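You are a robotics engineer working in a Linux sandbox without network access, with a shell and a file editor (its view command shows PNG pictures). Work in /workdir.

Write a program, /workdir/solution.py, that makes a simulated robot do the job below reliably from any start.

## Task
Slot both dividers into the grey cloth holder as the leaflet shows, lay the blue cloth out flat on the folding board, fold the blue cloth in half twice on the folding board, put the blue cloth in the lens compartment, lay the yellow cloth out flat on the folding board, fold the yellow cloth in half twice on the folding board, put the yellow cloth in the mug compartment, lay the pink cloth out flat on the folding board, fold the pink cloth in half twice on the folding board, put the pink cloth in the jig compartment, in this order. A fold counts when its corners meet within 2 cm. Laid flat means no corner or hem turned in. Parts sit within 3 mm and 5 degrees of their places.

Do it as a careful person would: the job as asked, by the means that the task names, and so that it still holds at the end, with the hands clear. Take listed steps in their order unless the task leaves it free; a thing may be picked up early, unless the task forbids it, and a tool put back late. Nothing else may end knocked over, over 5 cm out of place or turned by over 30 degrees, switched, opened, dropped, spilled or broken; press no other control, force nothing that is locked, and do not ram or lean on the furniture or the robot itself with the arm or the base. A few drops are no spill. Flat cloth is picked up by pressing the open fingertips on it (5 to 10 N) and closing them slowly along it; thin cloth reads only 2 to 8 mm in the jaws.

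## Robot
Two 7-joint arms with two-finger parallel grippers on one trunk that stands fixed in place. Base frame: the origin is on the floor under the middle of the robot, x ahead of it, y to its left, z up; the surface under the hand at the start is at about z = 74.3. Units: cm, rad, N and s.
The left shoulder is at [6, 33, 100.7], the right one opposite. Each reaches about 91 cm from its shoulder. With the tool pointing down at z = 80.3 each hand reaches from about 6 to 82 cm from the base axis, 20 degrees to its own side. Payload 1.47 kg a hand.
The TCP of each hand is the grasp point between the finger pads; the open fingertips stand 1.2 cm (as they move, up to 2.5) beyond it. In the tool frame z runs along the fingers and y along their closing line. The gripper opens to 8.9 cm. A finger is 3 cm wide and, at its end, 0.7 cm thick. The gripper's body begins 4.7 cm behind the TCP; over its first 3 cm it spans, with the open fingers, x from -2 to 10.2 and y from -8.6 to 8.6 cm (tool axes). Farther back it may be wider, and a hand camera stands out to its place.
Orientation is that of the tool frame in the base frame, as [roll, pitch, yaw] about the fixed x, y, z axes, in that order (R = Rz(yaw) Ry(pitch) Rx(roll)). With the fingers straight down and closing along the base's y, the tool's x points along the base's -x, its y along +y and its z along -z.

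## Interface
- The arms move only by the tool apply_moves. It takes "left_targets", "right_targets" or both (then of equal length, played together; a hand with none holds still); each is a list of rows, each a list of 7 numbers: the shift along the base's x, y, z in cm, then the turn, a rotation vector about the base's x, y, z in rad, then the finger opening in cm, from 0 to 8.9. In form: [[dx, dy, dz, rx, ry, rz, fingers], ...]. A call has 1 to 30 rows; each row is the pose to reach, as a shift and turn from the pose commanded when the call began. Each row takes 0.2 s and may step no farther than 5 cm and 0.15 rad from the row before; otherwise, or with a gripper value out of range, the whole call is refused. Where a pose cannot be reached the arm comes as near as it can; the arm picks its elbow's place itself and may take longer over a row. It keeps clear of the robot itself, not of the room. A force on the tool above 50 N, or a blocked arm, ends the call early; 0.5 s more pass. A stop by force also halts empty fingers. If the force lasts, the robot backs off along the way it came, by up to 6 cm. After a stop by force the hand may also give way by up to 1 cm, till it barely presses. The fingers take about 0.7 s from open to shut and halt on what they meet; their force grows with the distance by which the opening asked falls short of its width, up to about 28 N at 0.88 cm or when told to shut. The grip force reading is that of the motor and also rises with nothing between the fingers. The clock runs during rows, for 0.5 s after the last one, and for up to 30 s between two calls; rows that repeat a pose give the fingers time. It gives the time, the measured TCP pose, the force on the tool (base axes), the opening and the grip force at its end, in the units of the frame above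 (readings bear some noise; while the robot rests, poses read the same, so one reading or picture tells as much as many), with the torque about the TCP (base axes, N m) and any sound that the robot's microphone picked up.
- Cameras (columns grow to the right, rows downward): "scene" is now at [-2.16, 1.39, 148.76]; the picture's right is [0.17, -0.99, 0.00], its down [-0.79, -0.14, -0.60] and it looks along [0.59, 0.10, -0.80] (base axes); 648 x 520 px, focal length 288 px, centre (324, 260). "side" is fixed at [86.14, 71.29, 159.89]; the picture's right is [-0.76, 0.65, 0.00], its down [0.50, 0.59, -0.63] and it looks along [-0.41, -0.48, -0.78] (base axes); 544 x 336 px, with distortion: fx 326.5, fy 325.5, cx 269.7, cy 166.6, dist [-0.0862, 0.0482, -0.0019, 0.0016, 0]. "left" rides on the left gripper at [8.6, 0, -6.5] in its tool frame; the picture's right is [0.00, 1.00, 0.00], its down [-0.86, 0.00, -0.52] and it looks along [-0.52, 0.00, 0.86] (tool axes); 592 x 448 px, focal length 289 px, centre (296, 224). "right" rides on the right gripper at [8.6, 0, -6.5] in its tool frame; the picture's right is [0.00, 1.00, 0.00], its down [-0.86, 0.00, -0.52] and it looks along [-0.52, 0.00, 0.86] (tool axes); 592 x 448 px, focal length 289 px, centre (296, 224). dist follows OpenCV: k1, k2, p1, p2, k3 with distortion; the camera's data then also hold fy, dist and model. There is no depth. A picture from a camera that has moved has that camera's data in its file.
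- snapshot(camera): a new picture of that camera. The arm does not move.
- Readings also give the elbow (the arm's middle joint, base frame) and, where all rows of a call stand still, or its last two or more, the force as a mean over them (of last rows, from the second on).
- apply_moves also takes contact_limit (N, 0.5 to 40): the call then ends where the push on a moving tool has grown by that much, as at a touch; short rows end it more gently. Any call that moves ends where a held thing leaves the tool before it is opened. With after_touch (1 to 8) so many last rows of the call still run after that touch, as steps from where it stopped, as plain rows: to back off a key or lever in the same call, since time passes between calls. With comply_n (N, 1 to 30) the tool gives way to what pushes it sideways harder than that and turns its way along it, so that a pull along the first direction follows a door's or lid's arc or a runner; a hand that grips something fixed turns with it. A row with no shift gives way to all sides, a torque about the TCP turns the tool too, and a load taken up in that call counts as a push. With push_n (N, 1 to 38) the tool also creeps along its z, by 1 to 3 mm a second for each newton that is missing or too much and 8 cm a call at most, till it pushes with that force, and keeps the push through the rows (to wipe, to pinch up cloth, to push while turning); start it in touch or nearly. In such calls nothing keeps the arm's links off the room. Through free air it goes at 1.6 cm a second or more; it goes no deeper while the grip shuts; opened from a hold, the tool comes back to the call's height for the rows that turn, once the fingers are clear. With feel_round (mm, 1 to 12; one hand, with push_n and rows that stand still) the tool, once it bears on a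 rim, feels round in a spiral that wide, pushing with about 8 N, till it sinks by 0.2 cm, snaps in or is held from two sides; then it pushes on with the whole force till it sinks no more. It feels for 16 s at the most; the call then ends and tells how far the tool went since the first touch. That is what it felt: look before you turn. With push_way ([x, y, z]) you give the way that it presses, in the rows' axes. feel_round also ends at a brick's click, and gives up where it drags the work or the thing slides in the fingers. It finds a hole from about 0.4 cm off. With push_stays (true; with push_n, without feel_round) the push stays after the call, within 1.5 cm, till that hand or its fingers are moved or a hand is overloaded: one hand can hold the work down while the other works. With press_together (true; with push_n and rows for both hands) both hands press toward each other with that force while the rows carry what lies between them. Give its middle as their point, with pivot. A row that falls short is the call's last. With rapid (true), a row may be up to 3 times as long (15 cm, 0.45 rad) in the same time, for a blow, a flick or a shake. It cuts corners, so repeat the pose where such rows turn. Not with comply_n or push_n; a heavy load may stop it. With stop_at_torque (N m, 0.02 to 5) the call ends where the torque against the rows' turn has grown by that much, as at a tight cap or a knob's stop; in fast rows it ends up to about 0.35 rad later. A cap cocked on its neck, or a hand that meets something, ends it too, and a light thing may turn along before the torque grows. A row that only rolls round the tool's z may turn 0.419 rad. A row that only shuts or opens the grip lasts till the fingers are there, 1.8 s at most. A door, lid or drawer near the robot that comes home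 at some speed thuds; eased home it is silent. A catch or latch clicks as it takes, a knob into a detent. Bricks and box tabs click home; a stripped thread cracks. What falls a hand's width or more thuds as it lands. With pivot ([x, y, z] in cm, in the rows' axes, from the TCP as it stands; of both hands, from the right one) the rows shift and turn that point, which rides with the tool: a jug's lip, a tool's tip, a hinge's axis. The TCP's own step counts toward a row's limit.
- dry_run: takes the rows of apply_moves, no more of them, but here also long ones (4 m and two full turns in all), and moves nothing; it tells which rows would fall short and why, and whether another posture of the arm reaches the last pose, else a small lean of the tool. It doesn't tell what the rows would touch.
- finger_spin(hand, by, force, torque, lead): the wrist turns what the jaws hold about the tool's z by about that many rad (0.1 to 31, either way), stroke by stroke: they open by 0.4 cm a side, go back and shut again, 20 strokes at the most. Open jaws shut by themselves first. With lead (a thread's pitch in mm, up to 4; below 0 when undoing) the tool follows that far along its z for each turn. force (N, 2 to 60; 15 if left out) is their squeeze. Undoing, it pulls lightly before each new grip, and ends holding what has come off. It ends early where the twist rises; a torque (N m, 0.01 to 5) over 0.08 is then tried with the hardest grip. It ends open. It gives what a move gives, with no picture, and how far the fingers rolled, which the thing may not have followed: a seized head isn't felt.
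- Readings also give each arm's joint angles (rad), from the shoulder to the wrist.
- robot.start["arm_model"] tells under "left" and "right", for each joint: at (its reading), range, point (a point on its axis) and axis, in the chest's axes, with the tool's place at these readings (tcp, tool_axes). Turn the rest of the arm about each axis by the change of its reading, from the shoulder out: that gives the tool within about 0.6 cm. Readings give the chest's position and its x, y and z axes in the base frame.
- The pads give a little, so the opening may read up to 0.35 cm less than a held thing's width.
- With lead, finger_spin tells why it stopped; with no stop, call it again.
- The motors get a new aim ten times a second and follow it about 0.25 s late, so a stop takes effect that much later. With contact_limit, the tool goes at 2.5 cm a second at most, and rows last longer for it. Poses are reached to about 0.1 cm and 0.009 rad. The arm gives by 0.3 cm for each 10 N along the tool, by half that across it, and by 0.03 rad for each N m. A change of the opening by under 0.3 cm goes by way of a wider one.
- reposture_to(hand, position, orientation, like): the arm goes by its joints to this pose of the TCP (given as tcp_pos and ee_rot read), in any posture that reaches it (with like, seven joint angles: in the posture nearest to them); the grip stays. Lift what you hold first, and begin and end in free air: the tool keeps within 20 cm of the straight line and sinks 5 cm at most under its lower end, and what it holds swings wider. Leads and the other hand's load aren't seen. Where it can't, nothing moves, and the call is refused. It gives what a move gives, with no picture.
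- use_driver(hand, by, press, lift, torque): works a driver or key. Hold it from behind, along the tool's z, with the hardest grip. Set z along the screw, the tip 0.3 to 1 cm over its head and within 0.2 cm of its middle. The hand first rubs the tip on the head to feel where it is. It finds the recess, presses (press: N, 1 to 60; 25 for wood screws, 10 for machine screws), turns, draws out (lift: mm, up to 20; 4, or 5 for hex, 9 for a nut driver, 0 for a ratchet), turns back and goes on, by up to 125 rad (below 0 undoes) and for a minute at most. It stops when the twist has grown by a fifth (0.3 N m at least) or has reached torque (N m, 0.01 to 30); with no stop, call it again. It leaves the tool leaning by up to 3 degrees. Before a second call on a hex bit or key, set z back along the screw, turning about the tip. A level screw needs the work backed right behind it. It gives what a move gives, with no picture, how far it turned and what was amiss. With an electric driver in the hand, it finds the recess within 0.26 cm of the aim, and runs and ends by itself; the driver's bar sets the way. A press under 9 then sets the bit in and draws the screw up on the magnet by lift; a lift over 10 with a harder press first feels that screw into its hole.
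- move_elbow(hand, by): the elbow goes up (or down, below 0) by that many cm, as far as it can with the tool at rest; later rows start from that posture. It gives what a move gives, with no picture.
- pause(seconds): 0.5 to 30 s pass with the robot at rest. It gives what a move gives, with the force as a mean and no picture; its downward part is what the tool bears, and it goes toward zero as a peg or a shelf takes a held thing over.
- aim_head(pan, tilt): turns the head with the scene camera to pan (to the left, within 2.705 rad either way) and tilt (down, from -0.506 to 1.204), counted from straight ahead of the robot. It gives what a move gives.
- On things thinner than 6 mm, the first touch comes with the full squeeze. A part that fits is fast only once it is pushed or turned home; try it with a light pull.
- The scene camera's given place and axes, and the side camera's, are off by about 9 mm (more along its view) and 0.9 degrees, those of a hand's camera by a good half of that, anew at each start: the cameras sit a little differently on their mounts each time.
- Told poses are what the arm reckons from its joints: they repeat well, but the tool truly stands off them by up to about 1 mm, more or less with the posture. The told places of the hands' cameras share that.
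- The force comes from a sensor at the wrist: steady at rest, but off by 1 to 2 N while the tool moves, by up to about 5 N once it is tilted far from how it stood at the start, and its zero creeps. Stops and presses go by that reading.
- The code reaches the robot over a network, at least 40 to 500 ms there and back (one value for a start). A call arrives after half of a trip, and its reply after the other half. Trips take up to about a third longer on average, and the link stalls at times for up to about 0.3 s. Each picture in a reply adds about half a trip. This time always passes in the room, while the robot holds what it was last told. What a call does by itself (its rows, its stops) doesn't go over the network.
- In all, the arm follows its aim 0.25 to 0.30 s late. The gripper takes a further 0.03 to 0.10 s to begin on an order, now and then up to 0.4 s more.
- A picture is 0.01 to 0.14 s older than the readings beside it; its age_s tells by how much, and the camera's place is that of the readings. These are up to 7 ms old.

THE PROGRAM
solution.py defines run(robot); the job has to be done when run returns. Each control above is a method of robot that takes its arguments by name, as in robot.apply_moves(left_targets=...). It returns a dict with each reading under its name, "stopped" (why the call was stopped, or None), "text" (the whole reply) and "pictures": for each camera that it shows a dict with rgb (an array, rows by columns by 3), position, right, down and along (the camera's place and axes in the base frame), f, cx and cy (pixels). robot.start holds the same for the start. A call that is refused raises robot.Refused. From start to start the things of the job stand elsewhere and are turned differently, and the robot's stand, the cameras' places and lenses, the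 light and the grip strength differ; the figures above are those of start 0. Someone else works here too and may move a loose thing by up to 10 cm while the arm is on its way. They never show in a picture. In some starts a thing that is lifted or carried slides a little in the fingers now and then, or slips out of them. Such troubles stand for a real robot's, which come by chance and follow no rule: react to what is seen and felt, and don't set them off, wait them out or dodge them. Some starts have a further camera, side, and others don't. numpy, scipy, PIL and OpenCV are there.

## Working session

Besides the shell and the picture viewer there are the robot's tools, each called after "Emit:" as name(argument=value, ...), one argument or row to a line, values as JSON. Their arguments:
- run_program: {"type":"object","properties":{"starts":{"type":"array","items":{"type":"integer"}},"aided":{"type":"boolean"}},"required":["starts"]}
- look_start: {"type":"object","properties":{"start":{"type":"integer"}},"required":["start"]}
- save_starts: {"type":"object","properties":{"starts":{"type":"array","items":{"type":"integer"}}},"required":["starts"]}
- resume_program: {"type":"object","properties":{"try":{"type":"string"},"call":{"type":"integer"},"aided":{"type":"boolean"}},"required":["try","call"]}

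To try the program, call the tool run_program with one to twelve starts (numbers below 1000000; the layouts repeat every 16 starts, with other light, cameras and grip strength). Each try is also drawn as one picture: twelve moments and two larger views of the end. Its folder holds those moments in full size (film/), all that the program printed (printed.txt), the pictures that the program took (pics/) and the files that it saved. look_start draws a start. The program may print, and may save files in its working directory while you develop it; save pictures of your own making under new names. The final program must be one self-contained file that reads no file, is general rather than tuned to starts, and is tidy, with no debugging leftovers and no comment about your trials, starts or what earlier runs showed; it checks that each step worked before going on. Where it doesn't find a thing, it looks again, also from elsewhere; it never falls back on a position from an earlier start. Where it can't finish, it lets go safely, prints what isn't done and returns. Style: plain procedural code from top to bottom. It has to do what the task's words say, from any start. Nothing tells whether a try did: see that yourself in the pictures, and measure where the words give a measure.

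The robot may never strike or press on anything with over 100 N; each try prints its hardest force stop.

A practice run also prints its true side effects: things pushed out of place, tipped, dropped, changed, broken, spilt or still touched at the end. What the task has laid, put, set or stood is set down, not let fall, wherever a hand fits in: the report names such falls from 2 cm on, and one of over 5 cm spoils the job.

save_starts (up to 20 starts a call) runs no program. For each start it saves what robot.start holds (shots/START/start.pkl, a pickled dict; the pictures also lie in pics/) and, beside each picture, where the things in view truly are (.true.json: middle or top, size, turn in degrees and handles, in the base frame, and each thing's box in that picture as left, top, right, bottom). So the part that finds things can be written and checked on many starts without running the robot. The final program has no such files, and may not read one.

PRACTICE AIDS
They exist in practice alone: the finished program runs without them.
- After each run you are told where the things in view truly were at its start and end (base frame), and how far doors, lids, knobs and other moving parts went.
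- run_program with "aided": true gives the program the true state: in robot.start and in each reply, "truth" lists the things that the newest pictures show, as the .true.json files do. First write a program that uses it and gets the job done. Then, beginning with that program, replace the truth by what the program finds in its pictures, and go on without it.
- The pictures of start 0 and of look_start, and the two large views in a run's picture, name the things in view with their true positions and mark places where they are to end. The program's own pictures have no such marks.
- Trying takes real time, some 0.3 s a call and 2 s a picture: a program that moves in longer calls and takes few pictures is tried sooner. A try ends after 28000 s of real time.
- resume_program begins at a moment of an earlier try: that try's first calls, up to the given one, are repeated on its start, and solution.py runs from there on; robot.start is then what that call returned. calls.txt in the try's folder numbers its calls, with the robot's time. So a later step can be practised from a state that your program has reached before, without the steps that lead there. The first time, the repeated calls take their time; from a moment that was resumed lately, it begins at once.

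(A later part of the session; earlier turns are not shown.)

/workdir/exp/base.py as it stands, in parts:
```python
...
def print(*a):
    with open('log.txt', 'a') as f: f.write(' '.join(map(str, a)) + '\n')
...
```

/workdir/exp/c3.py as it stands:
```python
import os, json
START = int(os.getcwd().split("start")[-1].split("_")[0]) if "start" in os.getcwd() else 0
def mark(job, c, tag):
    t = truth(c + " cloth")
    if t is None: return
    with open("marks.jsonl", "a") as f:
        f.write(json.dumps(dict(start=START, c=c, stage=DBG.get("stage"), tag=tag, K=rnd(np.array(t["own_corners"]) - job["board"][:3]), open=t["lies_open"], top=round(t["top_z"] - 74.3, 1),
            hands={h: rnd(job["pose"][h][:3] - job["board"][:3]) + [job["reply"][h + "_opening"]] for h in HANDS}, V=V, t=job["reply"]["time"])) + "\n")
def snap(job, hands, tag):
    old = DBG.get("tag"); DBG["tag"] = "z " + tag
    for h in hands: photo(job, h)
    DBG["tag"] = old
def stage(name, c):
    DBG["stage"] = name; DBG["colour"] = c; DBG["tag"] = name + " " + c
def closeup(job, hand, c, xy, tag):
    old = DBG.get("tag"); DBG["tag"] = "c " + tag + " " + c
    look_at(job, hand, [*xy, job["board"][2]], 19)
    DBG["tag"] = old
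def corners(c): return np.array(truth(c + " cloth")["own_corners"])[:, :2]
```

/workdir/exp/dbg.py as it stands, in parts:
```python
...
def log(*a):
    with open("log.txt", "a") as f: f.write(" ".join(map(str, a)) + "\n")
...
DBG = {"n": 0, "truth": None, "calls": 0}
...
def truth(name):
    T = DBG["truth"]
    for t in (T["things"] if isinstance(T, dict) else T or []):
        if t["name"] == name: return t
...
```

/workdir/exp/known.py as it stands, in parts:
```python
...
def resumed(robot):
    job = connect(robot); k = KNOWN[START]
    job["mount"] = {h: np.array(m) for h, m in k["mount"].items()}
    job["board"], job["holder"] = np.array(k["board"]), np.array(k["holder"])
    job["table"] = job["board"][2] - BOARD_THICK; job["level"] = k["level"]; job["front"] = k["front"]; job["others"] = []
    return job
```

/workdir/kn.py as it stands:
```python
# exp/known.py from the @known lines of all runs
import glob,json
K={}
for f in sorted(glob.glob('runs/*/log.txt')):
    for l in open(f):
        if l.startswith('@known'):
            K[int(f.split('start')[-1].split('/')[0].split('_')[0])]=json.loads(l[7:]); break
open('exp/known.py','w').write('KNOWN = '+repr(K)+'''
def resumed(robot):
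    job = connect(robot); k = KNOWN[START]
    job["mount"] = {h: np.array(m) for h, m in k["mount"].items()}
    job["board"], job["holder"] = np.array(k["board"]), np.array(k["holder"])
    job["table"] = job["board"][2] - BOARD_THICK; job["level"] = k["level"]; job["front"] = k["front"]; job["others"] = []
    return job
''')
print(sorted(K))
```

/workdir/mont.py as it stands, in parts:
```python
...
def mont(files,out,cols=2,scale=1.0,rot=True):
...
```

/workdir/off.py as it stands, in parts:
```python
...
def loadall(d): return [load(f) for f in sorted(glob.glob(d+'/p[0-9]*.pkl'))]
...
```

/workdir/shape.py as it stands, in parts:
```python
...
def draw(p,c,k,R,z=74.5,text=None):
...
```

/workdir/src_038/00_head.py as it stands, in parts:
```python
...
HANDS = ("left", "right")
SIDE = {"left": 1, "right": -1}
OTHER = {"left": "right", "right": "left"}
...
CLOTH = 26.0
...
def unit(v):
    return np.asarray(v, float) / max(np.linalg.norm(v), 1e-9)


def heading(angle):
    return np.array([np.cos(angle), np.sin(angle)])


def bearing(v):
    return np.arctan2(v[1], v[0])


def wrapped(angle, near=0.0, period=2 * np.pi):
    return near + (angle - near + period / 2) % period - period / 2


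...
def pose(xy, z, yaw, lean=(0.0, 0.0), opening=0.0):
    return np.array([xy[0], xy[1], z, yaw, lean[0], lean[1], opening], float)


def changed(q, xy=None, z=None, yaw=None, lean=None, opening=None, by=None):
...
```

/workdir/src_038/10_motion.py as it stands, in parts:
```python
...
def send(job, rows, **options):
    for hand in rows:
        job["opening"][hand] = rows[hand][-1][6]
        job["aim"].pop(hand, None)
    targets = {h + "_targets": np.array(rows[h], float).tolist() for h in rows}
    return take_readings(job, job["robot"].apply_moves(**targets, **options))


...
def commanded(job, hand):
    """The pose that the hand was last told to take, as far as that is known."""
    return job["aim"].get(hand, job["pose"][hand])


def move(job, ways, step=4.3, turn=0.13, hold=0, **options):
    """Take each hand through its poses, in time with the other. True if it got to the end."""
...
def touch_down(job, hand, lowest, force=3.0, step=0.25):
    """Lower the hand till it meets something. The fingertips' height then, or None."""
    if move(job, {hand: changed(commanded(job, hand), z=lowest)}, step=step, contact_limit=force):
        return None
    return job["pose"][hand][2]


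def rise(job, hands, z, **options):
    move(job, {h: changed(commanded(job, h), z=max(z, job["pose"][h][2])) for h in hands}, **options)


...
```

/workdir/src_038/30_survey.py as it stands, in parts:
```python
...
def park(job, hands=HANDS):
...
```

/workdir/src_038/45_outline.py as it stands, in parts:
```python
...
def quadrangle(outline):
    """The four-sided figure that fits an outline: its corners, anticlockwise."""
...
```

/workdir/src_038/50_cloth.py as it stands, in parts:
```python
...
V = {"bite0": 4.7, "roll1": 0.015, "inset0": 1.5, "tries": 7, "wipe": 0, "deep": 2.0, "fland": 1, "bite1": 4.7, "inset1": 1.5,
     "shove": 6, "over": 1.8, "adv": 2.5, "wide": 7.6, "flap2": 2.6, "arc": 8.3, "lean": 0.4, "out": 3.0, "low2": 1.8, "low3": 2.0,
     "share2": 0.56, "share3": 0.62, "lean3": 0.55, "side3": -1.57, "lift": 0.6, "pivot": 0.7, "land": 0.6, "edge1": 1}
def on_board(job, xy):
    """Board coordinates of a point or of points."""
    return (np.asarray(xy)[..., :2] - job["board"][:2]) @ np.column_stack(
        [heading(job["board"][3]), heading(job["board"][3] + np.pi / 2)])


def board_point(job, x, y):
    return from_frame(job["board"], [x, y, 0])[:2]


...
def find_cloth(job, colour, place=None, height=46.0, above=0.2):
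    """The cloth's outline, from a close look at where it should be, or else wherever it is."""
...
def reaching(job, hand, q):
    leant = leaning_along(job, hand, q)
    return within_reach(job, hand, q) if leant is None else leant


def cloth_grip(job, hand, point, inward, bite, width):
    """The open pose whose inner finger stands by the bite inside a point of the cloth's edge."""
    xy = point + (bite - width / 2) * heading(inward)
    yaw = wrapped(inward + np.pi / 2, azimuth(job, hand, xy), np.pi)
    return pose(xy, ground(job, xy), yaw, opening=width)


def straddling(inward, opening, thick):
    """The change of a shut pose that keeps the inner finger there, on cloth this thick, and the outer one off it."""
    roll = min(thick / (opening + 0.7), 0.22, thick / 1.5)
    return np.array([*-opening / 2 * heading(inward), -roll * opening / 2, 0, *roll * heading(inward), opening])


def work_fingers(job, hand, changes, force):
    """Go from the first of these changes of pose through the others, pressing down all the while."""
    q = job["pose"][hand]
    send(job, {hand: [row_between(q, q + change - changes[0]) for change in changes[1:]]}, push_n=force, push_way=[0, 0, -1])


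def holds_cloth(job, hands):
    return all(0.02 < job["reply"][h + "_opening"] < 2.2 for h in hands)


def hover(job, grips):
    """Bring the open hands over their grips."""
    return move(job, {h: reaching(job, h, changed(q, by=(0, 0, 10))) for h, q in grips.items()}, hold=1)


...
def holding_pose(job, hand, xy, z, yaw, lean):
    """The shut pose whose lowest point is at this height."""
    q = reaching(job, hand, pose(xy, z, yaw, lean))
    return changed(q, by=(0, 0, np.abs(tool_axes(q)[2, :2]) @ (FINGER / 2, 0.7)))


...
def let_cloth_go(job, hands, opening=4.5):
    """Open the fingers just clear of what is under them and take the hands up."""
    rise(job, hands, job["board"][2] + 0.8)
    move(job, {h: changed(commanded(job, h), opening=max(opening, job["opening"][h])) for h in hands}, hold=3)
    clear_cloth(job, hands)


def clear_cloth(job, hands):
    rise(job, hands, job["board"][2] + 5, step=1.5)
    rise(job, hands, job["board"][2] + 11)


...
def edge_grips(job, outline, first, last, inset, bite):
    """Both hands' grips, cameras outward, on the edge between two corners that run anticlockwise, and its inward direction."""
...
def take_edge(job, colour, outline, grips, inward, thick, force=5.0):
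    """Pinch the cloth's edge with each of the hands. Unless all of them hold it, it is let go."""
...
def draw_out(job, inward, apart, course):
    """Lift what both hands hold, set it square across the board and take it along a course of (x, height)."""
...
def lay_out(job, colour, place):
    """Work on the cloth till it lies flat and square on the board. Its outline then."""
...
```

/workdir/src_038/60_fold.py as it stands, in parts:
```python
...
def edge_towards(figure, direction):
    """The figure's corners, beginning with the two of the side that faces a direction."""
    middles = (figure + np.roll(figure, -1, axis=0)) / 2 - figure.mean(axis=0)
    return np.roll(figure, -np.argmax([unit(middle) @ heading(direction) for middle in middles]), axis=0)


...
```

```bash
cd /workdir
cat > exp/q.py <<'E'
def corner_grips(job, first, last, inset, bite):
    inward = bearing(last - first) + np.pi / 2
    grips, ways = {}, {}
    ends = sorted((first, last), key=lambda point: -on_board(job, point)[1])
    for hand, corner, other in zip(HANDS, ends, ends[::-1]):
        ways[hand] = bearing(other - corner)
        grip = cloth_grip(job, hand, corner + inset * heading(inward), ways[hand], bite, 4.0)
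        grips[hand] = changed(grip, yaw=wrapped(grip[3], job["board"][3], np.pi))
    return grips, ways, inward

def pinch_q(job, hand, grip, inward, force=5.0):
    widths = np.linspace(grip[6], 0, int(2 * grip[6]))
    changes = [straddling(inward, w, 0) for w in widths]
    grip = reaching(job, hand, grip)
    if not move(job, {hand: changed(grip, by=(0, 0, 4.5))}):
        return False
    touch_down(job, hand, grip[2] - 1.0, step=0.4)
    work_fingers(job, hand, changes[:1] * 3 + changes, force)
    return holds_cloth(job, [hand])

def take_q(job, colour, grips, ways):
    hover(job, grips)
    for hand, grip in grips.items():
        for _ in range(2):
            if pinch_q(job, hand, grip, ways[hand]): break
            rise(job, [hand], grip[2] + 5.5)
    mark(job, colour, "pinched")
    if holds_cloth(job, grips):
        snap(job, grips, "pinched")
        return True
    let_cloth_go(job, list(grips))
    return False

def press(job, hand, force, rows=3):
    send(job, {hand: [[0] * 6 + [job["opening"][hand]]] * rows}, push_n=force, push_way=[0, 0, -1], push_stays=True)

def unpinch(job, hand, inward, opening, roll, force, stay=1.0):
    q = commanded(job, hand)
    move(job, {hand: changed(q, lean=q[4:6] - roll * heading(inward), z=max(q[2], job["board"][2] + 0.6))})
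    touch_down(job, hand, job["table"] - 0.3, force=2, step=0.25)
    widths = [0, 0.7, 0.7, 0.7, 0.7, *np.linspace(0.7, opening, 11)]
    work_fingers(job, hand, [pose(-stay * w / 2 * heading(inward), abs(roll) * w / 2, 0, opening=w) for w in widths], force)

def land_q(job, goals, outward, height):
    way = heading(outward)
    course = [(-1.5, 2.5), (0, 0.8)]
    ways = {h: [holding_pose(job, h, goal + x * way, job["board"][2] + height + z, job["pose"][h][3], (0, 0)) for x, z in course] for h, goal in goals.items()}
    move(job, {h: ways[h][:1] for h in goals}, step=1.5)
    move(job, {h: ways[h][1:] for h in goals}, step=0.6)
    mark(job, DBG["colour"], "held"); snap(job, goals, "held")
    touch_down(job, "right", job["table"] - 0.3, force=3)
    for hand in HANDS:
        press(job, OTHER[hand], 9)
        unpinch(job, hand, job["pose"][hand][3] - SIDE[hand] * np.pi / 2, V["open"], V["roll"], V["force"])
        mark(job, DBG["colour"], "open " + hand); snap(job, [hand], "open")
    clear_cloth(job, list(goals))

def land_p(job, goals, outward, flap, height=0.0, pull=0.0):
    way = heading(outward)
    course = [(0.45 * flap - pull, flap + 0.7, V["land"]), (0.45 * flap - pull, 0.7 * flap, V["land"]),
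              (-0.1 - pull, 0.25, V["land"]), (0, 0.45, 0)]
    ways = {h: [holding_pose(job, h, goal + x * way, job["board"][2] + height + z, job["pose"][h][3], lean * way)
                for x, z, lean in course] for h, goal in goals.items()}
    move(job, {h: ways[h][:1] for h in goals}, step=1.5)
    move(job, {h: ways[h][1:] for h in goals}, step=0.5)
    mark(job, DBG["colour"], "held"); snap(job, goals, "held")
    for hand in goals:
        unpinch(job, hand, wrapped(job["pose"][hand][3] + np.pi / 2, outward + np.pi, np.pi), V["open"], V["roll"] + (height > 0) * 0.02, V["force"])
        mark(job, DBG["colour"], "open " + hand); snap(job, [hand], "open")
    clear_cloth(job, list(goals))

def take_any(job, colour, outline, a, b, length):
    if V["mode"] == "Q":
        grips, ways, inward = corner_grips(job, a, b, V["inset"], V["bite"])
        return take_q(job, colour, grips, ways), inward, V["inset"], length - 9.9
    grips, inward = edge_grips(job, outline, a, b, V["inset"], V["bite"])
    return take_edge(job, colour, outline, grips, inward, 0), inward, 4.3, length - 2 * V["inset"]

def spread(job, colour, outline, edge, wipe):
    held, inward, flap, apart = take_any(job, colour, outline, *edge["ends"], edge["length"])
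    if not held: return
    apart = max(apart, 14.5)
    hang, end, front = CLOTH - flap, CLOTH / 2 - flap - 0.5, job["front"]
    if wipe:
        course = [(front - 1.5, hang + 3), (front - 1.5, hang - 5), (front + 9, hang - 9)]
    else:
        course = [(front + 2, hang + 4), (front + 2.5, hang + 1), (front + 10, hang - 5)]
    draw_out(job, inward, apart, [(-6, hang + 4), *course, (end - 5, 5)])
    goals = {h: board_point(job, end, SIDE[h] * apart / 2) for h in HANDS}
    if V["mode"] == "Q": land_q(job, goals, job["board"][3], 0)
    else: land_p(job, goals, job["board"][3], 2.0, pull=2.5)

def fold_once(job, colour, outline):
    s = V["edge1"]
    ahead = job["board"][3]
    outward = ahead + (s < 0) * np.pi
    a, b, c, d = edge_towards(quadrangle(outline), outward)
    held, inward, flap, apart = take_any(job, colour, outline, a, b, CLOTH)
    if not held: return
    hang, front = CLOTH - flap, job["front"]
    if s < 0:
        course = [(0, hang + 4), (front - 1.5, hang + 3), (front - 1.5, hang - 4), (front + 9, hang - 8)]
    else:
        course = [(4, hang + 3), (15, hang + 3), (15, hang + 2), (7, hang - 5)]
    course += [(-s * x, z) for x, z in [(hang - 13.6, 6.5), (4, hang - 14), (0, hang - 14), (flap - 7, 5)]]
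    draw_out(job, inward, apart, course)
    mark(job, colour, "servo"); snap(job, HANDS, "servo")
    K = np.array(truth(colour + " cloth")["own_corners"]); K = K[np.argsort(K[:, 2])[:2]]; K = K[np.argsort(-K[:, 1]), :2]
    goals = {h: K.mean(axis=0) + SIDE[h] * apart / 2 * unit(K[0] - K[1]) - flap * heading(outward) for h in HANDS}
    if V["mode"] == "Q": land_q(job, goals, outward, 0.25)
    else: land_p(job, goals, outward, 1.8, 0.25)
E
cat > exp/e16.py <<'E'
ORDER = [0, 1, 2, 13, 4, 6, 7, 9, 10, 14, 15, 5]
def run(robot):
    job = resumed(robot); b = job["board"]; DBG["joints"] = 1; c = "blue"
    i = ORDER.index(START); k = i // 2
    V.update(mode="PQ"[i % 2], inset=1.6, bite=4.7, fland=0, edge1=1)
    def vary(n):
        j = k + n
        if V["mode"] == "Q": V.update(force=(3, 5)[j % 2], roll=(-0.03, -0.08)[j // 2 % 2], open=(4.0, 4.8)[j % 3 == 0], bite=(4.7, 5.2)[k % 2])
        else: V.update(force=(6, 12)[j % 2], roll=(0, 0.02)[j // 2 % 2], open=(3.6, 4.3)[j % 3 == 0], land=(0.6, 0.25)[k % 2])
    vary(0)
    park(job)
    V["tries"] = 5
    try:
        stage("L", c); o = lay_out(job, c, None)
    except Unfinished as e:
        log("@FAIL", e); o = find_cloth(job, c, b[:2])
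    mark(job, c, "end")
    for n in range(2):
        stage("F1", c); fold_once(job, c, o)
        o = find_cloth(job, c, b[:2] + [3, 0], 38, 0.4); mark(job, c, "end")
        if n == 1: break
        vary(n + 1); stage("L", c)
        K = np.array(truth(c + " cloth")["own_corners"]); left = K[np.argsort(-K[:, 1])[:2]]; right = K[np.argsort(K[:, 1])[:2]]
        edge = dict(ends=(right[right[:, 2].argmax(), :2], left[left[:, 2].argmax(), :2]), length=26, span=26)
        mark(job, c, "spread"); spread(job, c, o, edge, 1)
        o = find_cloth(job, c, b[:2]); mark(job, c, "end")
E
./mk.sh exp/c3.py exp/known.py exp/q.py exp/e16.py; cat mk.py marks.py off.py first.py
```

```text
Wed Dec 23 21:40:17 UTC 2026
from marks import *
# mk.py run : all marks
for d in sorted(glob.glob(f'runs/{int(sys.argv[1]):03d}_*')):
    if len(sys.argv)>2 and d.split('start')[-1]!=sys.argv[2][:-1]: continue
    for l in open(d+'/marks.jsonl'):
        m=json.loads(l)
        if len(sys.argv)>2 and m['c'][0]!=sys.argv[2][-1]: continue
        print('%-2s %-7s'%(m['stage'],m['tag']),' |'.join(f(k) for k in m['K']),m['top'],*([' H',f(m['hands']['left']),f(m['hands']['right'])] if m['tag'] in('pinched','held') else [m['V'].get('seen_left'),m['V'].get('seen_right')] if m['tag']=='servo' else []))
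import json,glob,sys,re,numpy as np
np.set_printoptions(precision=1,suppress=True,linewidth=220)
def trials(n):
    T={}
    for d in sorted(glob.glob(f'/workdir/runs/{int(n):03d}_*'),key=lambda d:int(re.findall(r'start(\d+)',d)[0])):
        try: L=[json.loads(l) for l in open(d+'/marks.jsonl')]
        except FileNotFoundError: continue
        for m in L:
            m['K']=np.array(m['K']); T.setdefault((m['start'],m['c'][0]+str(m.get('round',''))),{})[m['stage'],m['tag']]=m
    return T
def order(t):
    """indices: bottom-left, top-left, top-right, bottom-right (after fold 1)"""
    m=t['L','end']; K=m['K']; h=m['hem']
    return [int(np.argmax(K[:,0]*sx+K[:,1]*sy)) for sx,sy in ((h,1),(-h,1),(-h,-1),(h,-1))]
def f(v): return ' '.join('%4.1f'%x for x in np.ravel(v))
"""offline helpers: loads src/*.py into this namespace"""
import glob,pickle,os,sys,re
exec(''.join(open(f).read() for f in sorted(glob.glob('/workdir/src/*.py'))))
from mont import mont
np.set_printoptions(precision=2,suppress=True,linewidth=200)
def load(f):
    p=pickle.load(open(f,'rb')); p['rgb']=cv2.imdecode(p['rgb'],1); p['file']=f
    T=p.get('truth'); p['T']={t['name']:t for t in (T['things'] if isinstance(T,dict) else T or [])}
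    return mounted(p,p['mount'])
def loadall(d): return [load(f) for f in sorted(glob.glob(d+'/p[0-9]*.pkl'))]
def runs(n): return sorted(glob.glob(f'/workdir/runs/{int(n):03d}_*'),key=lambda d:int(re.findall(r'start(\d+)',d)[0]))
def up(im):
    """level grid image (x cols, y rows) -> robot's view (x up, y left), BGR"""
    im=im.swapaxes(0,1)[::-1,::-1]
    return np.ascontiguousarray(im[...,::-1]) if im.ndim==3 else cv2.cvtColor(np.ascontiguousarray(im),cv2.COLOR_GRAY2BGR)
def label(im,t,y=14): cv2.putText(im,str(t),(3,y),0,0.45,(0,0,0),3); cv2.putText(im,str(t),(3,y),0,0.45,(0,255,255),1); return im
def pic(p): return label(np.ascontiguousarray(p['rgb'][::-1,::-1,::-1] if p['camera']!='scene' else p['rgb'][...,::-1]),f"{p['file'][-17:-4]} {p['tag']}")
from shape import *
# first.py run starts n px : first n looks of each cloth
ims=[]; n=int(sys.argv[3]); k=float(sys.argv[4])
for d in runs(sys.argv[1]):
    if sys.argv[2]!='all' and d.split('start')[-1] not in sys.argv[2].split(','): continue
    P=[p for p in loadall(d) if p['camera']!='scene' and (p['tag'] or '').startswith('L ') and p['position'][2]>74.3+30]
    for c in LABELS:
        Q=[p for p in P if c in p['tag']][:n]
        if Q: ims+=[draw(p,c,k,19) for p in Q]+[np.zeros((5,5,3),np.uint8)]*(n-len(Q))
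mont(ims,'/workdir/view/a.png',n*(1 if n>4 else 2),1); print(len(ims))
```

Emit:
run_program(
  starts=[0,1,2,13,4,6,7,9,10,14,15,5],
  aided=true,
)

```text
start 0: the program ran to its end; ended at 401 s after 169 calls; force stops 0; side effects: none; picture: runs/039_start0/film.png
truly, at the start (base frame, cm): green divider middle [69.0, 13.5, 76.6], turned -90.0 degrees; orange divider middle [73.0, 13.5, 76.6], turned -90.0 degrees; blue cloth middle [42.8, 45.5, 75.4], its own corners [[47.9, 37.5, 75.8], [54.5, 53.0, 74.2], [35.3, 55.5, 74.1], [33.3, 38.0, 74.4]], 47% lying open; folding board top [50.0, 13.5, 74.3], turned 90.0 degrees; lens compartment top [43.9, -14.9, 74.4], turned 90.0 degrees; yellow cloth middle [54.8, 43.5, 75.5], its own corners [[49.5, 34.4, 74.1], [58.7, 34.6, 74.1], [60.0, 50.8, 74.1], [49.6, 49.2, 74.1]], 31% lying open; mug compartment top [43.9, -32.1, 74.4], turned 90.0 degrees; pink cloth middle [71.1, 47.4, 75.2], its own corners [[81.6, 38.5, 74.7], [78.9, 58.6, 74.1], [64.4, 56.0, 74.1], [61.1, 38.3, 74.1]], 51% lying open; jig compartment top [61.1, -14.9, 74.4], turned 90.0 degrees
truly, at the end (base frame, cm): green divider middle [69.0, 13.5, 76.6], turned -90.0 degrees; orange divider middle [73.0, 13.5, 76.6], turned -90.0 degrees; blue cloth middle [53.3, 16.9, 74.8], its own corners [[58.3, 30.0, 74.8], [59.3, 4.9, 74.4], [58.5, 4.3, 74.7], [56.7, 29.1, 74.9]], 43% lying open; folding board top [50.0, 13.5, 74.3], turned 90.0 degrees; lens compartment top [43.9, -14.9, 74.4], turned 90.0 degrees; yellow cloth middle [54.8, 43.4, 75.4], its own corners [[51.6, 33.6, 74.1], [58.9, 34.5, 74.1], [60.0, 50.9, 74.1], [49.5, 49.1, 74.1]], 33% lying open; mug compartment top [43.9, -32.1, 74.4], turned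 90.0 degrees; pink cloth middle [71.1, 47.4, 75.2], its own corners [[81.6, 38.5, 74.7], [78.9, 58.6, 74.1], [64.4, 56.0, 74.1], [61.1, 38.3, 74.1]], 51% lying open; jig compartment top [61.1, -14.9, 74.4], turned 90.0 degrees

start 1: the program ran to its end; ended at 317 s after 184 calls; force stops 0; side effects: none; picture: runs/039_start1/film.png
truly, at the start (base frame, cm): green divider middle [69.0, -1.5, 76.6], turned -90.0 degrees; orange divider middle [77.2, 0.7, 76.2], turned -89.0 degrees; blue cloth middle [42.3, 26.6, 75.4], its own corners [[49.4, 18.3, 74.1], [53.6, 33.0, 77.0], [33.2, 36.2, 74.1], [31.7, 15.2, 74.2]], 53% lying open; folding board top [50.0, -1.5, 74.3], turned 90.0 degrees; lens compartment top [43.9, -29.9, 74.4], turned 90.0 degrees; yellow cloth middle [54.8, 28.6, 75.5], its own corners [[49.1, 19.6, 74.1], [58.7, 19.6, 74.1], [60.0, 35.8, 74.1], [49.7, 34.2, 74.1]], 31% lying open; mug compartment top [43.9, -47.1, 74.4], turned 90.0 degrees; pink cloth middle [73.4, 33.4, 74.1], its own corners [[85.0, 18.2, 74.1], [88.5, 44.0, 74.2], [62.5, 47.7, 74.1], [59.8, 22.5, 76.7]], 100% lying open; jig compartment top [61.1, -29.9, 74.4], turned 90.0 degrees
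truly, at the end (base frame, cm): green divider middle [69.0, -1.5, 76.6], turned -90.0 degrees; orange divider middle [77.2, 0.7, 76.2], turned -89.0 degrees; blue cloth middle [48.4, -0.7, 74.8], its own corners [[52.8, -14.4, 74.4], [53.4, -13.0, 74.8], [53.1, 10.8, 75.9], [52.0, 11.1, 75.2]], 39% lying open; folding board top [50.0, -1.5, 74.3], turned 90.0 degrees; lens compartment top [43.9, -29.9, 74.4], turned 90.0 degrees; yellow cloth middle [55.0, 28.3, 75.4], its own corners [[53.6, 18.4, 74.1], [59.2, 19.4, 74.1], [60.0, 35.8, 74.1], [49.4, 34.0, 74.1]], 32% lying open; mug compartment top [43.9, -47.1, 74.4], turned 90.0 degrees; pink cloth middle [73.4, 33.4, 74.1], its own corners [[85.0, 18.2, 74.1], [88.5, 44.0, 74.2], [62.5, 47.7, 74.1], [60.0, 22.6, 76.9]], 100% lying open; jig compartment top [61.1, -29.9, 74.4], turned 90.0 degrees

start 2: the program ran to its end; ended at 402 s after 179 calls; force stops 0; side effects: none; picture: runs/039_start2/film.png
truly, at the start (base frame, cm): green divider middle [59.0, -21.5, 76.6], turned -90.0 degrees; orange divider middle [63.0, -21.5, 76.6], turned -90.0 degrees; blue cloth middle [33.3, 11.3, 75.5], its own corners [[40.1, 2.5, 77.0], [45.5, 19.4, 74.2], [25.6, 20.7, 74.1], [27.1, 0.8, 74.3]], 44% lying open; folding board top [40.0, -21.5, 74.3], turned 90.0 degrees; lens compartment top [33.9, -49.9, 74.4], turned 90.0 degrees; yellow cloth middle [44.8, 8.5, 75.5], its own corners [[39.1, -0.5, 74.1], [48.6, -0.4, 74.1], [50.0, 15.8, 74.1], [39.6, 14.1, 74.1]], 31% lying open; mug compartment top [33.9, -67.1, 74.4], turned 90.0 degrees; pink cloth middle [63.1, 11.5, 74.2], its own corners [[75.2, -3.1, 74.1], [77.8, 22.6, 74.2], [51.7, 25.6, 74.1], [49.7, 0.0, 76.1]], 100%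 lying open; jig compartment top [51.1, -49.9, 74.4], turned 90.0 degrees; leaflet middle [75.1, -25.8, 87.3], turned -92.0 degrees
truly, at the end (base frame, cm): green divider middle [59.0, -21.5, 76.6], turned -90.0 degrees; orange divider middle [63.0, -21.5, 76.6], turned -90.0 degrees; blue cloth middle [43.0, -24.8, 75.3], its own corners [[49.6, -24.7, 74.9], [39.7, -39.6, 74.1], [51.4, -19.3, 74.6], [51.7, -19.1, 74.4]], 37% lying open; folding board top [40.0, -21.5, 74.3], turned 90.0 degrees; lens compartment top [33.9, -49.9, 74.4], turned 90.0 degrees; yellow cloth middle [44.7, 8.0, 75.4], its own corners [[43.2, -2.1, 74.1], [48.7, -0.4, 74.1], [50.0, 15.9, 74.1], [38.4, 12.4, 74.1]], 32% lying open; mug compartment top [33.9, -67.1, 74.4], turned 90.0 degrees; pink cloth middle [63.1, 11.5, 74.1], its own corners [[75.2, -3.1, 74.1], [77.8, 22.6, 74.2], [51.7, 25.6, 74.1], [49.8, 0.0, 76.1]], 100% lying open; jig compartment top [51.1, -49.9, 74.4], turned 90.0 degrees; leaflet middle [75.1, -25.8, 87.3], turned -92.0 degrees

start 13: the program ran to its end; ended at 395 s after 185 calls; force stops 0; side effects: none; picture: runs/039_start13/film.png
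truly, at the start (base frame, cm): green divider middle [59.0, -31.5, 76.6], turned -90.0 degrees; orange divider middle [63.0, -31.5, 76.6], turned -90.0 degrees; blue cloth middle [34.0, 3.1, 75.6], its own corners [[41.7, -4.7, 76.8], [45.8, 12.1, 74.1], [25.0, 10.7, 75.1], [26.9, -10.1, 74.3]], 52% lying open; folding board top [40.0, -31.5, 74.3], turned 90.0 degrees; lens compartment top [33.9, -59.9, 74.4], turned 90.0 degrees; yellow cloth middle [44.8, -1.5, 75.5], its own corners [[39.0, -10.4, 74.1], [48.7, -10.4, 74.1], [50.0, 5.8, 74.1], [39.6, 4.2, 74.1]], 31% lying open; mug compartment top [33.9, -77.1, 74.4], turned 90.0 degrees; pink cloth middle [60.9, 2.4, 75.3], its own corners [[67.2, -5.4, 75.4], [72.3, 10.6, 74.1], [51.2, 9.8, 74.4], [50.9, -7.6, 74.1]], 48% lying open; jig compartment top [51.1, -59.9, 74.4], turned 90.0 degrees; leaflet middle [79.0, -22.8, 87.3], turned -83.0 degrees
truly, at the end (base frame, cm): green divider middle [59.0, -31.5, 76.6], turned -90.0 degrees; orange divider middle [63.0, -31.5, 76.6], turned -90.0 degrees; blue cloth middle [38.7, -27.8, 75.4], its own corners [[41.4, -38.8, 74.4], [48.0, -15.2, 74.6], [42.9, -26.2, 74.4], [40.4, -38.3, 74.4]], 35% lying open; folding board top [40.0, -31.5, 74.3], turned 90.0 degrees; lens compartment top [33.9, -59.9, 74.4], turned 90.0 degrees; yellow cloth middle [45.1, -2.1, 75.5], its own corners [[42.9, -12.3, 74.6], [50.1, -11.5, 74.1], [50.0, 5.9, 74.1], [38.7, 2.7, 74.1]], 31% lying open; mug compartment top [33.9, -77.1, 74.4], turned 90.0 degrees; pink cloth middle [60.9, 2.4, 75.3], its own corners [[67.2, -5.4, 75.4], [72.3, 10.6, 74.1], [51.2, 9.8, 74.5], [51.3, -7.7, 74.1]], 48% lying open; jig compartment top [51.1, -59.9, 74.4], turned 90.0 degrees

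start 4: the program ran to its end; ended at 396 s after 172 calls; force stops 0; side effects: none; picture: runs/039_start4/film.png
truly, at the start (base frame, cm): green divider middle [64.0, -6.5, 76.6], turned -90.0 degrees; orange divider middle [67.9, -6.8, 76.6], turned -90.0 degrees; blue cloth middle [35.3, 20.9, 75.2], its own corners [[38.3, 11.7, 74.1], [44.9, 29.6, 76.2], [28.0, 30.6, 74.1], [25.9, 11.8, 74.3]], 50% lying open; folding board top [45.0, -6.5, 74.3], turned 90.0 degrees; lens compartment top [38.9, -34.9, 74.4], turned 90.0 degrees; yellow cloth middle [49.8, 23.5, 75.5], its own corners [[44.6, 14.4, 74.1], [53.7, 14.6, 74.1], [55.0, 30.8, 74.1], [44.6, 29.2, 74.1]], 31% lying open; mug compartment top [38.9, -52.1, 74.4], turned 90.0 degrees; pink cloth middle [69.0, 25.9, 74.1], its own corners [[83.0, 12.9, 74.1], [82.2, 38.8, 74.2], [55.9, 38.3, 74.1], [56.7, 12.6, 74.2]], 100% lying open; jig compartment top [56.1, -34.9, 74.4], turned 90.0 degrees; leaflet middle [82.6, -12.2, 87.3], turned -94.0 degrees
truly, at the end (base frame, cm): green divider middle [64.0, -6.5, 76.6], turned -90.0 degrees; orange divider middle [67.9, -6.8, 76.6], turned -90.0 degrees; blue cloth middle [48.3, -10.8, 75.2], its own corners [[56.1, -11.7, 75.1], [45.0, -25.2, 74.1], [55.8, -4.7, 76.3], [58.0, -3.5, 74.9]], 37% lying open; folding board top [45.0, -6.5, 74.3], turned 90.0 degrees; lens compartment top [38.9, -34.9, 74.4], turned 90.0 degrees; yellow cloth middle [49.9, 23.4, 75.4], its own corners [[48.6, 13.8, 74.1], [54.0, 14.5, 74.1], [55.0, 30.8, 74.1], [44.6, 29.2, 74.1]], 31% lying open; mug compartment top [38.9, -52.1, 74.4], turned 90.0 degrees; pink cloth middle [69.0, 25.9, 74.1], its own corners [[83.0, 12.9, 74.1], [82.2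, 38.8, 74.2], [55.9, 38.3, 74.1], [56.7, 12.6, 74.2]], 100% lying open; jig compartment top [56.1, -34.9, 74.4], turned 90.0 degrees

start 6: the program ran to its end; ended at 382 s after 191 calls; force stops 0; side effects: none; picture: runs/039_start6/film.png
truly, at the start (base frame, cm): green divider middle [69.0, 3.5, 76.6], turned -90.0 degrees; orange divider middle [73.0, 3.5, 76.6], turned -90.0 degrees; blue cloth middle [42.0, 37.3, 75.3], its own corners [[48.7, 29.5, 74.1], [53.2, 46.7, 74.4], [34.3, 47.0, 76.3], [33.0, 29.3, 74.4]], 50% lying open; folding board top [50.0, 3.5, 74.3], turned 90.0 degrees; lens compartment top [43.9, -24.9, 74.4], turned 90.0 degrees; yellow cloth middle [54.8, 33.5, 75.5], its own corners [[49.1, 24.5, 74.1], [58.7, 24.6, 74.1], [60.0, 40.8, 74.1], [49.6, 39.2, 74.1]], 31% lying open; mug compartment top [43.9, -42.1, 74.4], turned 90.0 degrees; pink cloth middle [73.8, 37.6, 75.2], its own corners [[82.4, 28.5, 74.1], [82.2, 48.0, 74.1], [66.2, 46.8, 74.1], [63.6, 29.1, 74.1]], 50% lying open; jig compartment top [61.1, -24.9, 74.4], turned 90.0 degrees
truly, at the end (base frame, cm): green divider middle [69.0, 3.5, 76.6], turned -90.0 degrees; orange divider middle [73.0, 3.5, 76.6], turned -90.0 degrees; blue cloth middle [44.6, 7.9, 75.0], its own corners [[50.9, -2.1, 74.4], [46.1, 19.0, 75.3], [44.5, 22.3, 74.1], [50.8, -2.2, 74.4]], 33% lying open; folding board top [50.0, 3.5, 74.3], turned 90.0 degrees; lens compartment top [43.9, -24.9, 74.4], turned 90.0 degrees; yellow cloth middle [55.1, 33.3, 75.4], its own corners [[53.6, 22.9, 74.2], [59.1, 23.8, 74.1], [60.0, 41.0, 74.1], [49.3, 38.9, 74.1]], 32% lying open; mug compartment top [43.9, -42.1, 74.4], turned 90.0 degrees; pink cloth middle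 [73.8, 37.6, 75.2], its own corners [[82.4, 28.5, 74.1], [82.2, 48.0, 74.1], [66.2, 46.8, 74.1], [63.6, 29.1, 74.1]], 50% lying open; jig compartment top [61.1, -24.9, 74.4], turned 90.0 degrees

start 7: the program ran to its end; ended at 343 s after 152 calls; force stops 1, the hardest at 54 N; side effects: none; picture: runs/039_start7/film.png
truly, at the start (base frame, cm): green divider middle [64.0, -1.5, 76.6], turned -90.0 degrees; orange divider middle [68.0, -1.5, 76.6], turned -90.0 degrees; blue cloth middle [37.6, 30.0, 75.6], its own corners [[44.1, 23.2, 76.3], [49.0, 38.5, 75.2], [30.2, 40.3, 75.3], [28.9, 19.4, 74.8]], 44% lying open; folding board top [45.0, -1.5, 74.3], turned 90.0 degrees; lens compartment top [38.9, -29.9, 74.4], turned 90.0 degrees; yellow cloth middle [49.8, 28.5, 75.5], its own corners [[44.1, 19.5, 74.1], [53.7, 19.6, 74.1], [55.0, 35.8, 74.1], [44.6, 34.2, 74.1]], 31% lying open; mug compartment top [38.9, -47.1, 74.4], turned 90.0 degrees; pink cloth middle [67.1, 31.9, 75.2], its own corners [[75.2, 23.7, 74.6], [74.8, 41.8, 74.1], [57.6, 40.5, 74.1], [57.9, 22.5, 74.1]], 47% lying open; jig compartment top [56.1, -29.9, 74.4], turned 90.0 degrees
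truly, at the end (base frame, cm): green divider middle [64.0, -1.5, 76.6], turned -90.0 degrees; orange divider middle [68.0, -1.5, 76.6], turned -90.0 degrees; blue cloth middle [52.9, -11.8, 75.3], its own corners [[48.7, -21.1, 74.3], [60.2, -9.6, 74.6], [58.0, 0.8, 74.6], [53.5, -15.7, 74.4]], 37% lying open; folding board top [45.0, -1.5, 74.3], turned 90.0 degrees; lens compartment top [38.9, -29.9, 74.4], turned 90.0 degrees; yellow cloth middle [50.0, 28.2, 75.4], its own corners [[48.5, 18.6, 74.1], [54.4, 18.8, 74.1], [55.0, 36.1, 74.1], [44.0, 33.3, 74.1]], 33% lying open; mug compartment top [38.9, -47.1, 74.4], turned 90.0 degrees; pink cloth middle [67.1, 31.9, 75.2], its own corners [[75.2, 23.7, 74.6], [74.8, 41.8, 74.1], [57.6, 40.5, 74.1], [57.9, 22.5, 74.1]], 47% lying open; jig compartment top [56.1, -29.9, 74.4], turned 90.0 degrees

start 9: the program ran to its end; ended at 384 s after 185 calls; force stops 0; side effects: none; picture: runs/039_start9/film.png
truly, at the start (base frame, cm): green divider middle [64.0, 3.5, 76.6], turned -90.0 degrees; orange divider middle [68.0, 3.5, 76.6], turned -90.0 degrees; blue cloth middle [37.0, 34.0, 75.4], its own corners [[42.7, 26.3, 76.0], [48.2, 42.3, 74.6], [28.1, 43.3, 74.1], [29.0, 24.6, 74.4]], 47% lying open; folding board top [45.0, 3.5, 74.3], turned 90.0 degrees; lens compartment top [38.9, -24.9, 74.4], turned 90.0 degrees; yellow cloth middle [49.8, 33.5, 75.5], its own corners [[44.1, 24.5, 74.1], [53.7, 24.6, 74.1], [55.0, 40.8, 74.1], [44.6, 39.2, 74.1]], 31% lying open; mug compartment top [38.9, -42.1, 74.4], turned 90.0 degrees; pink cloth middle [64.9, 33.7, 75.3], its own corners [[73.5, 23.5, 74.1], [72.8, 44.4, 74.1], [57.1, 43.0, 74.1], [55.4, 26.9, 74.1]], 49% lying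 open; jig compartment top [56.1, -24.9, 74.4], turned 90.0 degrees; leaflet middle [80.6, -7.5, 87.3], turned -93.0 degrees
truly, at the end (base frame, cm): green divider middle [64.0, 3.5, 76.6], turned -90.0 degrees; orange divider middle [68.0, 3.5, 76.6], turned -90.0 degrees; blue cloth middle [42.4, 4.1, 75.2], its own corners [[49.1, -4.8, 74.4], [48.0, -2.7, 74.8], [46.0, 14.2, 74.9], [45.8, 10.8, 74.4]], 35% lying open; folding board top [45.0, 3.5, 74.3], turned 90.0 degrees; lens compartment top [38.9, -24.9, 74.4], turned 90.0 degrees; yellow cloth middle [49.8, 33.4, 75.5], its own corners [[47.4, 23.7, 74.1], [53.7, 24.6, 74.1], [55.0, 40.8, 74.1], [44.2, 38.9, 74.1]], 32% lying open; mug compartment top [38.9, -42.1, 74.4], turned 90.0 degrees; pink cloth middle [64.9, 33.7, 75.3], its own corners [[73.5, 23.5, 74.1], [72.8, 44.4, 74.1], [57.1, 43.0, 74.1], [55.4, 26.9, 74.1]], 49% lying open; jig compartment top [56.1, -24.9, 74.4], turned 90.0 degrees; leaflet middle [80.6, -7.5, 87.3], turned -93.0 degrees

start 10: the program ran to its end; ended at 414 s after 159 calls; force stops 0; side effects: none; picture: runs/039_start10/film.png
truly, at the start (base frame, cm): green divider middle [64.0, 3.5, 76.6], turned -90.0 degrees; orange divider middle [70.3, 3.2, 76.2], turned -91.0 degrees; blue cloth middle [38.0, 36.1, 75.3], its own corners [[45.8, 27.2, 76.0], [50.5, 44.4, 74.7], [31.5, 46.6, 74.1], [31.0, 23.9, 74.8]], 52% lying open; folding board top [45.0, 3.5, 74.3], turned 90.0 degrees; lens compartment top [38.9, -24.9, 74.4], turned 90.0 degrees; yellow cloth middle [49.8, 33.5, 75.5], its own corners [[44.0, 24.5, 74.1], [53.7, 24.6, 74.1], [55.0, 40.8, 74.1], [44.6, 39.2, 74.1]], 31% lying open; mug compartment top [38.9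, -42.1, 74.4], turned 90.0 degrees; pink cloth middle [65.1, 35.2, 75.3], its own corners [[73.9, 25.0, 74.1], [73.3, 45.8, 74.1], [57.2, 44.5, 74.1], [55.6, 27.6, 74.1]], 50% lying open; jig compartment top [56.1, -24.9, 74.4], turned 90.0 degrees
truly, at the end (base frame, cm): green divider middle [64.0, 3.5, 76.6], turned -90.0 degrees; orange divider middle [70.3, 3.2, 76.2], turned -91.0 degrees; blue cloth middle [47.7, -0.8, 75.0], its own corners [[55.1, 11.6, 74.7], [58.3, 7.6, 74.4], [48.5, -13.5, 74.4], [45.9, -9.9, 76.7]], 45% lying open; folding board top [45.0, 3.5, 74.3], turned 90.0 degrees; lens compartment top [38.9, -24.9, 74.4], turned 90.0 degrees; yellow cloth middle [49.8, 33.4, 75.4], its own corners [[48.1, 23.8, 74.1], [53.9, 24.5, 74.1], [55.0, 40.8, 74.1], [44.2, 38.8, 74.1]], 32% lying open; mug compartment top [38.9, -42.1, 74.4], turned 90.0 degrees; pink cloth middle [65.1, 35.2, 75.3], its own corners [[73.9, 25.0, 74.1], [73.3, 45.8, 74.1], [57.2, 44.6, 74.1], [55.4, 27.2, 74.1]], 50% lying open; jig compartment top [56.1, -24.9, 74.4], turned 90.0 degrees; leaflet middle [82.4, 2.2, 87.3], turned -89.0 degrees

start 14: the program ran to its end; ended at 396 s after 191 calls; force stops 0; side effects: none; picture: runs/039_start14/film.png
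truly, at the start (base frame, cm): green divider middle [69.0, 8.5, 76.6], turned -90.0 degrees; orange divider middle [73.0, 8.5, 76.6], turned -90.0 degrees; blue cloth middle [44.8, 41.0, 75.8], its own corners [[53.0, 32.8, 74.2], [53.5, 50.0, 76.5], [38.2, 51.1, 74.1], [38.3, 29.9, 74.1]], 46% lying open; folding board top [50.0, 8.5, 74.3], turned 90.0 degrees; lens compartment top [43.9, -19.9, 74.4], turned 90.0 degrees; yellow cloth middle [54.8, 38.5, 75.5], its own corners [[49.7, 29.2, 74.1], [58.7, 29.6, 74.1], [60.0, 45.8, 74.1], [49.6, 44.2, 74.1]], 31% lying open; mug compartment top [43.9, -37.1, 74.4], turned 90.0 degrees; pink cloth middle [73.5, 41.4, 74.1], its own corners [[89.7, 31.4, 74.1], [83.7, 56.6, 74.2], [58.4, 50.8, 75.1], [63.9, 26.1, 74.2]], 100% lying open; jig compartment top [61.1, -19.9, 74.4], turned 90.0 degrees
truly, at the end (base frame, cm): green divider middle [69.0, 8.5, 76.6], turned -90.0 degrees; orange divider middle [73.0, 8.5, 76.6], turned -90.0 degrees; blue cloth middle [50.5, 14.4, 75.2], its own corners [[53.1, 0.9, 74.5], [57.9, 24.6, 74.5], [58.0, 24.0, 74.4], [52.9, 9.7, 74.4]], 34% lying open; folding board top [50.0, 8.5, 74.3], turned 90.0 degrees; lens compartment top [43.9, -19.9, 74.4], turned 90.0 degrees; yellow cloth middle [55.4, 36.9, 75.5], its own corners [[55.0, 26.3, 74.1], [62.3, 28.1, 74.1], [59.9, 45.9, 74.1], [48.1, 40.2, 74.1]], 32% lying open; mug compartment top [43.9, -37.1, 74.4], turned 90.0 degrees; pink cloth middle [73.5, 41.4, 74.1], its own corners [[89.7, 31.4, 74.1], [83.7, 56.6, 74.2], [58.3, 50.9, 74.1], [63.9, 26.1, 74.2]], 100% lying open; jig compartment top [61.1, -19.9, 74.4], turned 90.0 degrees; leaflet middle [87.1, 5.7, 87.3], turned -95.0 degrees

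start 15: the program ran to its end; ended at 381 s after 178 calls; force stops 0; side effects: none; picture: runs/039_start15/film.png
truly, at the start (base frame, cm): green divider middle [74.0, 2.9, 76.6], turned -90.0 degrees; orange divider middle [78.0, 3.5, 76.6], turned -90.0 degrees; blue cloth middle [50.0, 34.2, 76.0], its own corners [[56.5, 25.9, 74.1], [60.2, 42.3, 75.9], [43.0, 44.4, 76.2], [41.4, 22.9, 74.1]], 49% lying open; folding board top [55.0, 3.5, 74.3], turned 90.0 degrees; lens compartment top [48.9, -24.9, 74.4], turned 90.0 degrees; yellow cloth middle [59.8, 33.5, 75.5], its own corners [[54.3, 24.5, 74.1], [63.7, 24.6, 74.1], [65.0, 40.8, 74.1], [54.6, 39.2, 74.1]], 31% lying open; mug compartment top [48.9, -42.1, 74.4], turned 90.0 degrees; pink cloth middle [75.5, 34.7, 75.2], its own corners [[86.0, 25.6, 74.7], [84.2, 45.5, 74.1], [66.3, 43.2, 74.1], [67.4, 24.5, 74.1]], 51% lying open; jig compartment top [66.1, -24.9, 74.4], turned 90.0 degrees
truly, at the end (base frame, cm): green divider middle [74.0, 2.9, 76.6], turned -90.0 degrees; orange divider middle [78.0, 3.5, 76.6], turned -90.0 degrees; blue cloth middle [54.3, 15.5, 75.2], its own corners [[56.5, 3.1, 74.4], [59.1, 28.3, 74.2], [58.1, 27.7, 74.3], [54.9, 3.5, 75.2]], 35% lying open; folding board top [55.0, 3.5, 74.3], turned 90.0 degrees; lens compartment top [48.9, -24.9, 74.4], turned 90.0 degrees; yellow cloth middle [59.7, 33.4, 75.4], its own corners [[54.8, 24.9, 74.1], [63.0, 23.1, 74.1], [65.0, 41.0, 74.1], [54.1, 38.9, 74.2]], 34% lying open; mug compartment top [48.9, -42.1, 74.4], turned 90.0 degrees; pink cloth middle [75.5, 34.7, 75.2], its own corners [[86.0, 25.6, 74.7], [84.2, 45.5, 74.1], [66.3, 43.2, 74.1], [67.4, 24.5, 74.1]], 51% lying open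; jig compartment top [66.1, -24.9, 74.4], turned 90.0 degrees

start 5: the program ran to its end; ended at 350 s after 185 calls; force stops 0; side effects: none; picture: runs/039_start5/film.png
truly, at the start (base frame, cm): green divider middle [64.0, 3.5, 76.6], turned -90.0 degrees; orange divider middle [68.0, 3.5, 76.6], turned -90.0 degrees; blue cloth middle [35.7, 30.3, 75.4], its own corners [[42.7, 25.4, 74.1], [43.9, 39.5, 76.7], [27.9, 39.1, 74.1], [29.2, 20.8, 74.1]], 44% lying open; folding board top [45.0, 3.5, 74.3], turned 90.0 degrees; lens compartment top [38.9, -24.9, 74.4], turned 90.0 degrees; yellow cloth middle [49.8, 33.5, 75.5], its own corners [[44.1, 24.5, 74.1], [53.7, 24.6, 74.1], [55.0, 40.8, 74.1], [44.6, 39.2, 74.1]], 31% lying open; mug compartment top [38.9, -42.1, 74.4], turned 90.0 degrees; pink cloth middle [65.0, 32.4, 75.5], its own corners [[60.4, 24.2, 74.1], [67.0, 21.6, 74.2], [68.9, 42.7, 74.3], [59.6, 39.9, 74.1]], 32% lying open; jig compartment top [56.1, -24.9, 74.4], turned 90.0 degrees; leaflet middle [82.9, -2.6, 87.3], turned -90.0 degrees
truly, at the end (base frame, cm): green divider middle [64.0, 3.5, 76.6], turned -90.0 degrees; orange divider middle [68.0, 3.5, 76.6], turned -90.0 degrees; blue cloth middle [44.0, 3.4, 74.8], its own corners [[49.8, -9.3, 74.4], [47.5, -10.0, 75.1], [48.0, 15.6, 74.9], [47.9, 16.7, 74.6]], 42% lying open; folding board top [45.0, 3.5, 74.3], turned 90.0 degrees; lens compartment top [38.9, -24.9, 74.4], turned 90.0 degrees; yellow cloth middle [50.0, 33.4, 75.4], its own corners [[48.8, 24.0, 74.1], [54.4, 24.6, 74.1], [55.0, 41.0, 74.1], [44.4, 38.9, 74.1]], 32% lying open; mug compartment top [38.9, -42.1, 74.4], turned 90.0 degrees; pink cloth middle [65.0, 32.4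, 75.5], its own corners [[60.4, 24.2, 74.1], [67.0, 21.6, 74.2], [68.9, 42.7, 74.3], [59.6, 39.9, 74.1]], 32% lying open; jig compartment top [56.1, -24.9, 74.4], turned 90.0 degrees
```

```bash
cd /workdir && cat shape.py && cat > looks.py <<'E'
from shape import *
# looks.py run starts n px [colour] : all high looks of a cloth, one start a row
ims=[]; n=int(sys.argv[3]); k=float(sys.argv[4])
for s in sys.argv[2].split(','):
    c={'b':'blue','y':'yellow','p':'pink'}.get(s[-1],'blue'); s=s.strip('byp')
    d=f'/workdir/runs/{int(sys.argv[1]):03d}_start{s}'
    Q=[p for p in loadall(d) if p['camera']!='scene' and c in (p['tag'] or '') and not p['tag'].startswith('z') and p['position'][2]>74.3+26][:n]
    ims+=[draw(p,c,k,19) for p in Q]+[np.zeros((5,5,3),np.uint8)]*(n-len(Q))
mont(ims,'/workdir/view/a.png',n,1); print(len(ims))
E
python3 looks.py 39 0,2,4,7,10,15,1,13,6,9,14,5 9 4.6
```

```text
from off import *
# shape.py dirs tags cols px half
def draw(p,c,k,R,z=74.5,text=None):
    o=cloth_outline(p,c,z)
    cen=on_level(p,np.array([296,160.]),74.3)[:2] if o is None else (o.min(0)+o.max(0))/2
    g=level_grid(cen-R,cen+R-1e-3,z,k); im=up(resample(p,p['rgb'],g)[0]); n=im.shape[0]
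    P=lambda q:(np.round((n-1-(np.asarray(q)[...,:2]-(cen-R))*k)[...,::-1]*8)).astype(np.int32)
    t=p['T'].get(c+' cloth')
    if o is not None:
        cv2.polylines(im,[P(o)],True,(255,255,255),1,cv2.LINE_AA,3)
        C=corners_of(o)
        for e in sorted(edges_of(o),key=lambda e:e['flaw'])[:3]:
            a,b=e['ends']; m=(a+b)/2*0.8+0.2*cen
            cv2.putText(im,f"{e['flaw']:.1f}",tuple(int(v) for v in P(m)//8+[-10,4]),0,0.4,(0,255,0),1)
        for x in C:
            cv2.circle(im,tuple(int(v) for v in P(x['place'])),16,(0,255,255),1,cv2.LINE_AA,3)
            cv2.putText(im,f"{x['flaw']:.1f}",tuple(int(v) for v in P(x['place']*0.8+0.2*cen)//8+[-10,4]),0,0.35,(255,255,255),1)
        label(im,f"{area_of(o)/676:.2f}/{t['lies_open'] if t else ''}",n-5)
    if t:
        for q in t['own_corners']: cv2.circle(im,tuple(int(v) for v in P(on_level(p,project(p,q),z))),16,(0,0,255),-1,cv2.LINE_AA,3)
    return label(im,text or f"{p['file'].split('start')[-1][:-4]} {p['tag']}")
def which(p):
    for c in LABELS:
        if c in p['tag']: return c
    cen=on_level(p,np.array([296,160.]),74.3)
    return min((c for c in LABELS if c+' cloth' in p['T']),key=lambda c:np.linalg.norm(p['T'][c+' cloth']['centre']-cen))
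if __name__=='__main__':
    ims=[]; tags=sys.argv[2].split(','); cols=int(sys.argv[3]); k=float(sys.argv[4]); R=float(sys.argv[5])
    for d in sum([runs(n) if n.isdigit() else glob.glob('/workdir/runs/'+n) for n in sys.argv[1].split(',')],[]):
        for p in loadall(d):
            if p['tag'] and any(re.match(t,p['tag']) for t in tags) and p['camera']!='scene': ims.append(draw(p,which(p),k,R))
    mont(ims,'/workdir/view/a.png',cols,1); print(len(ims))
108
```

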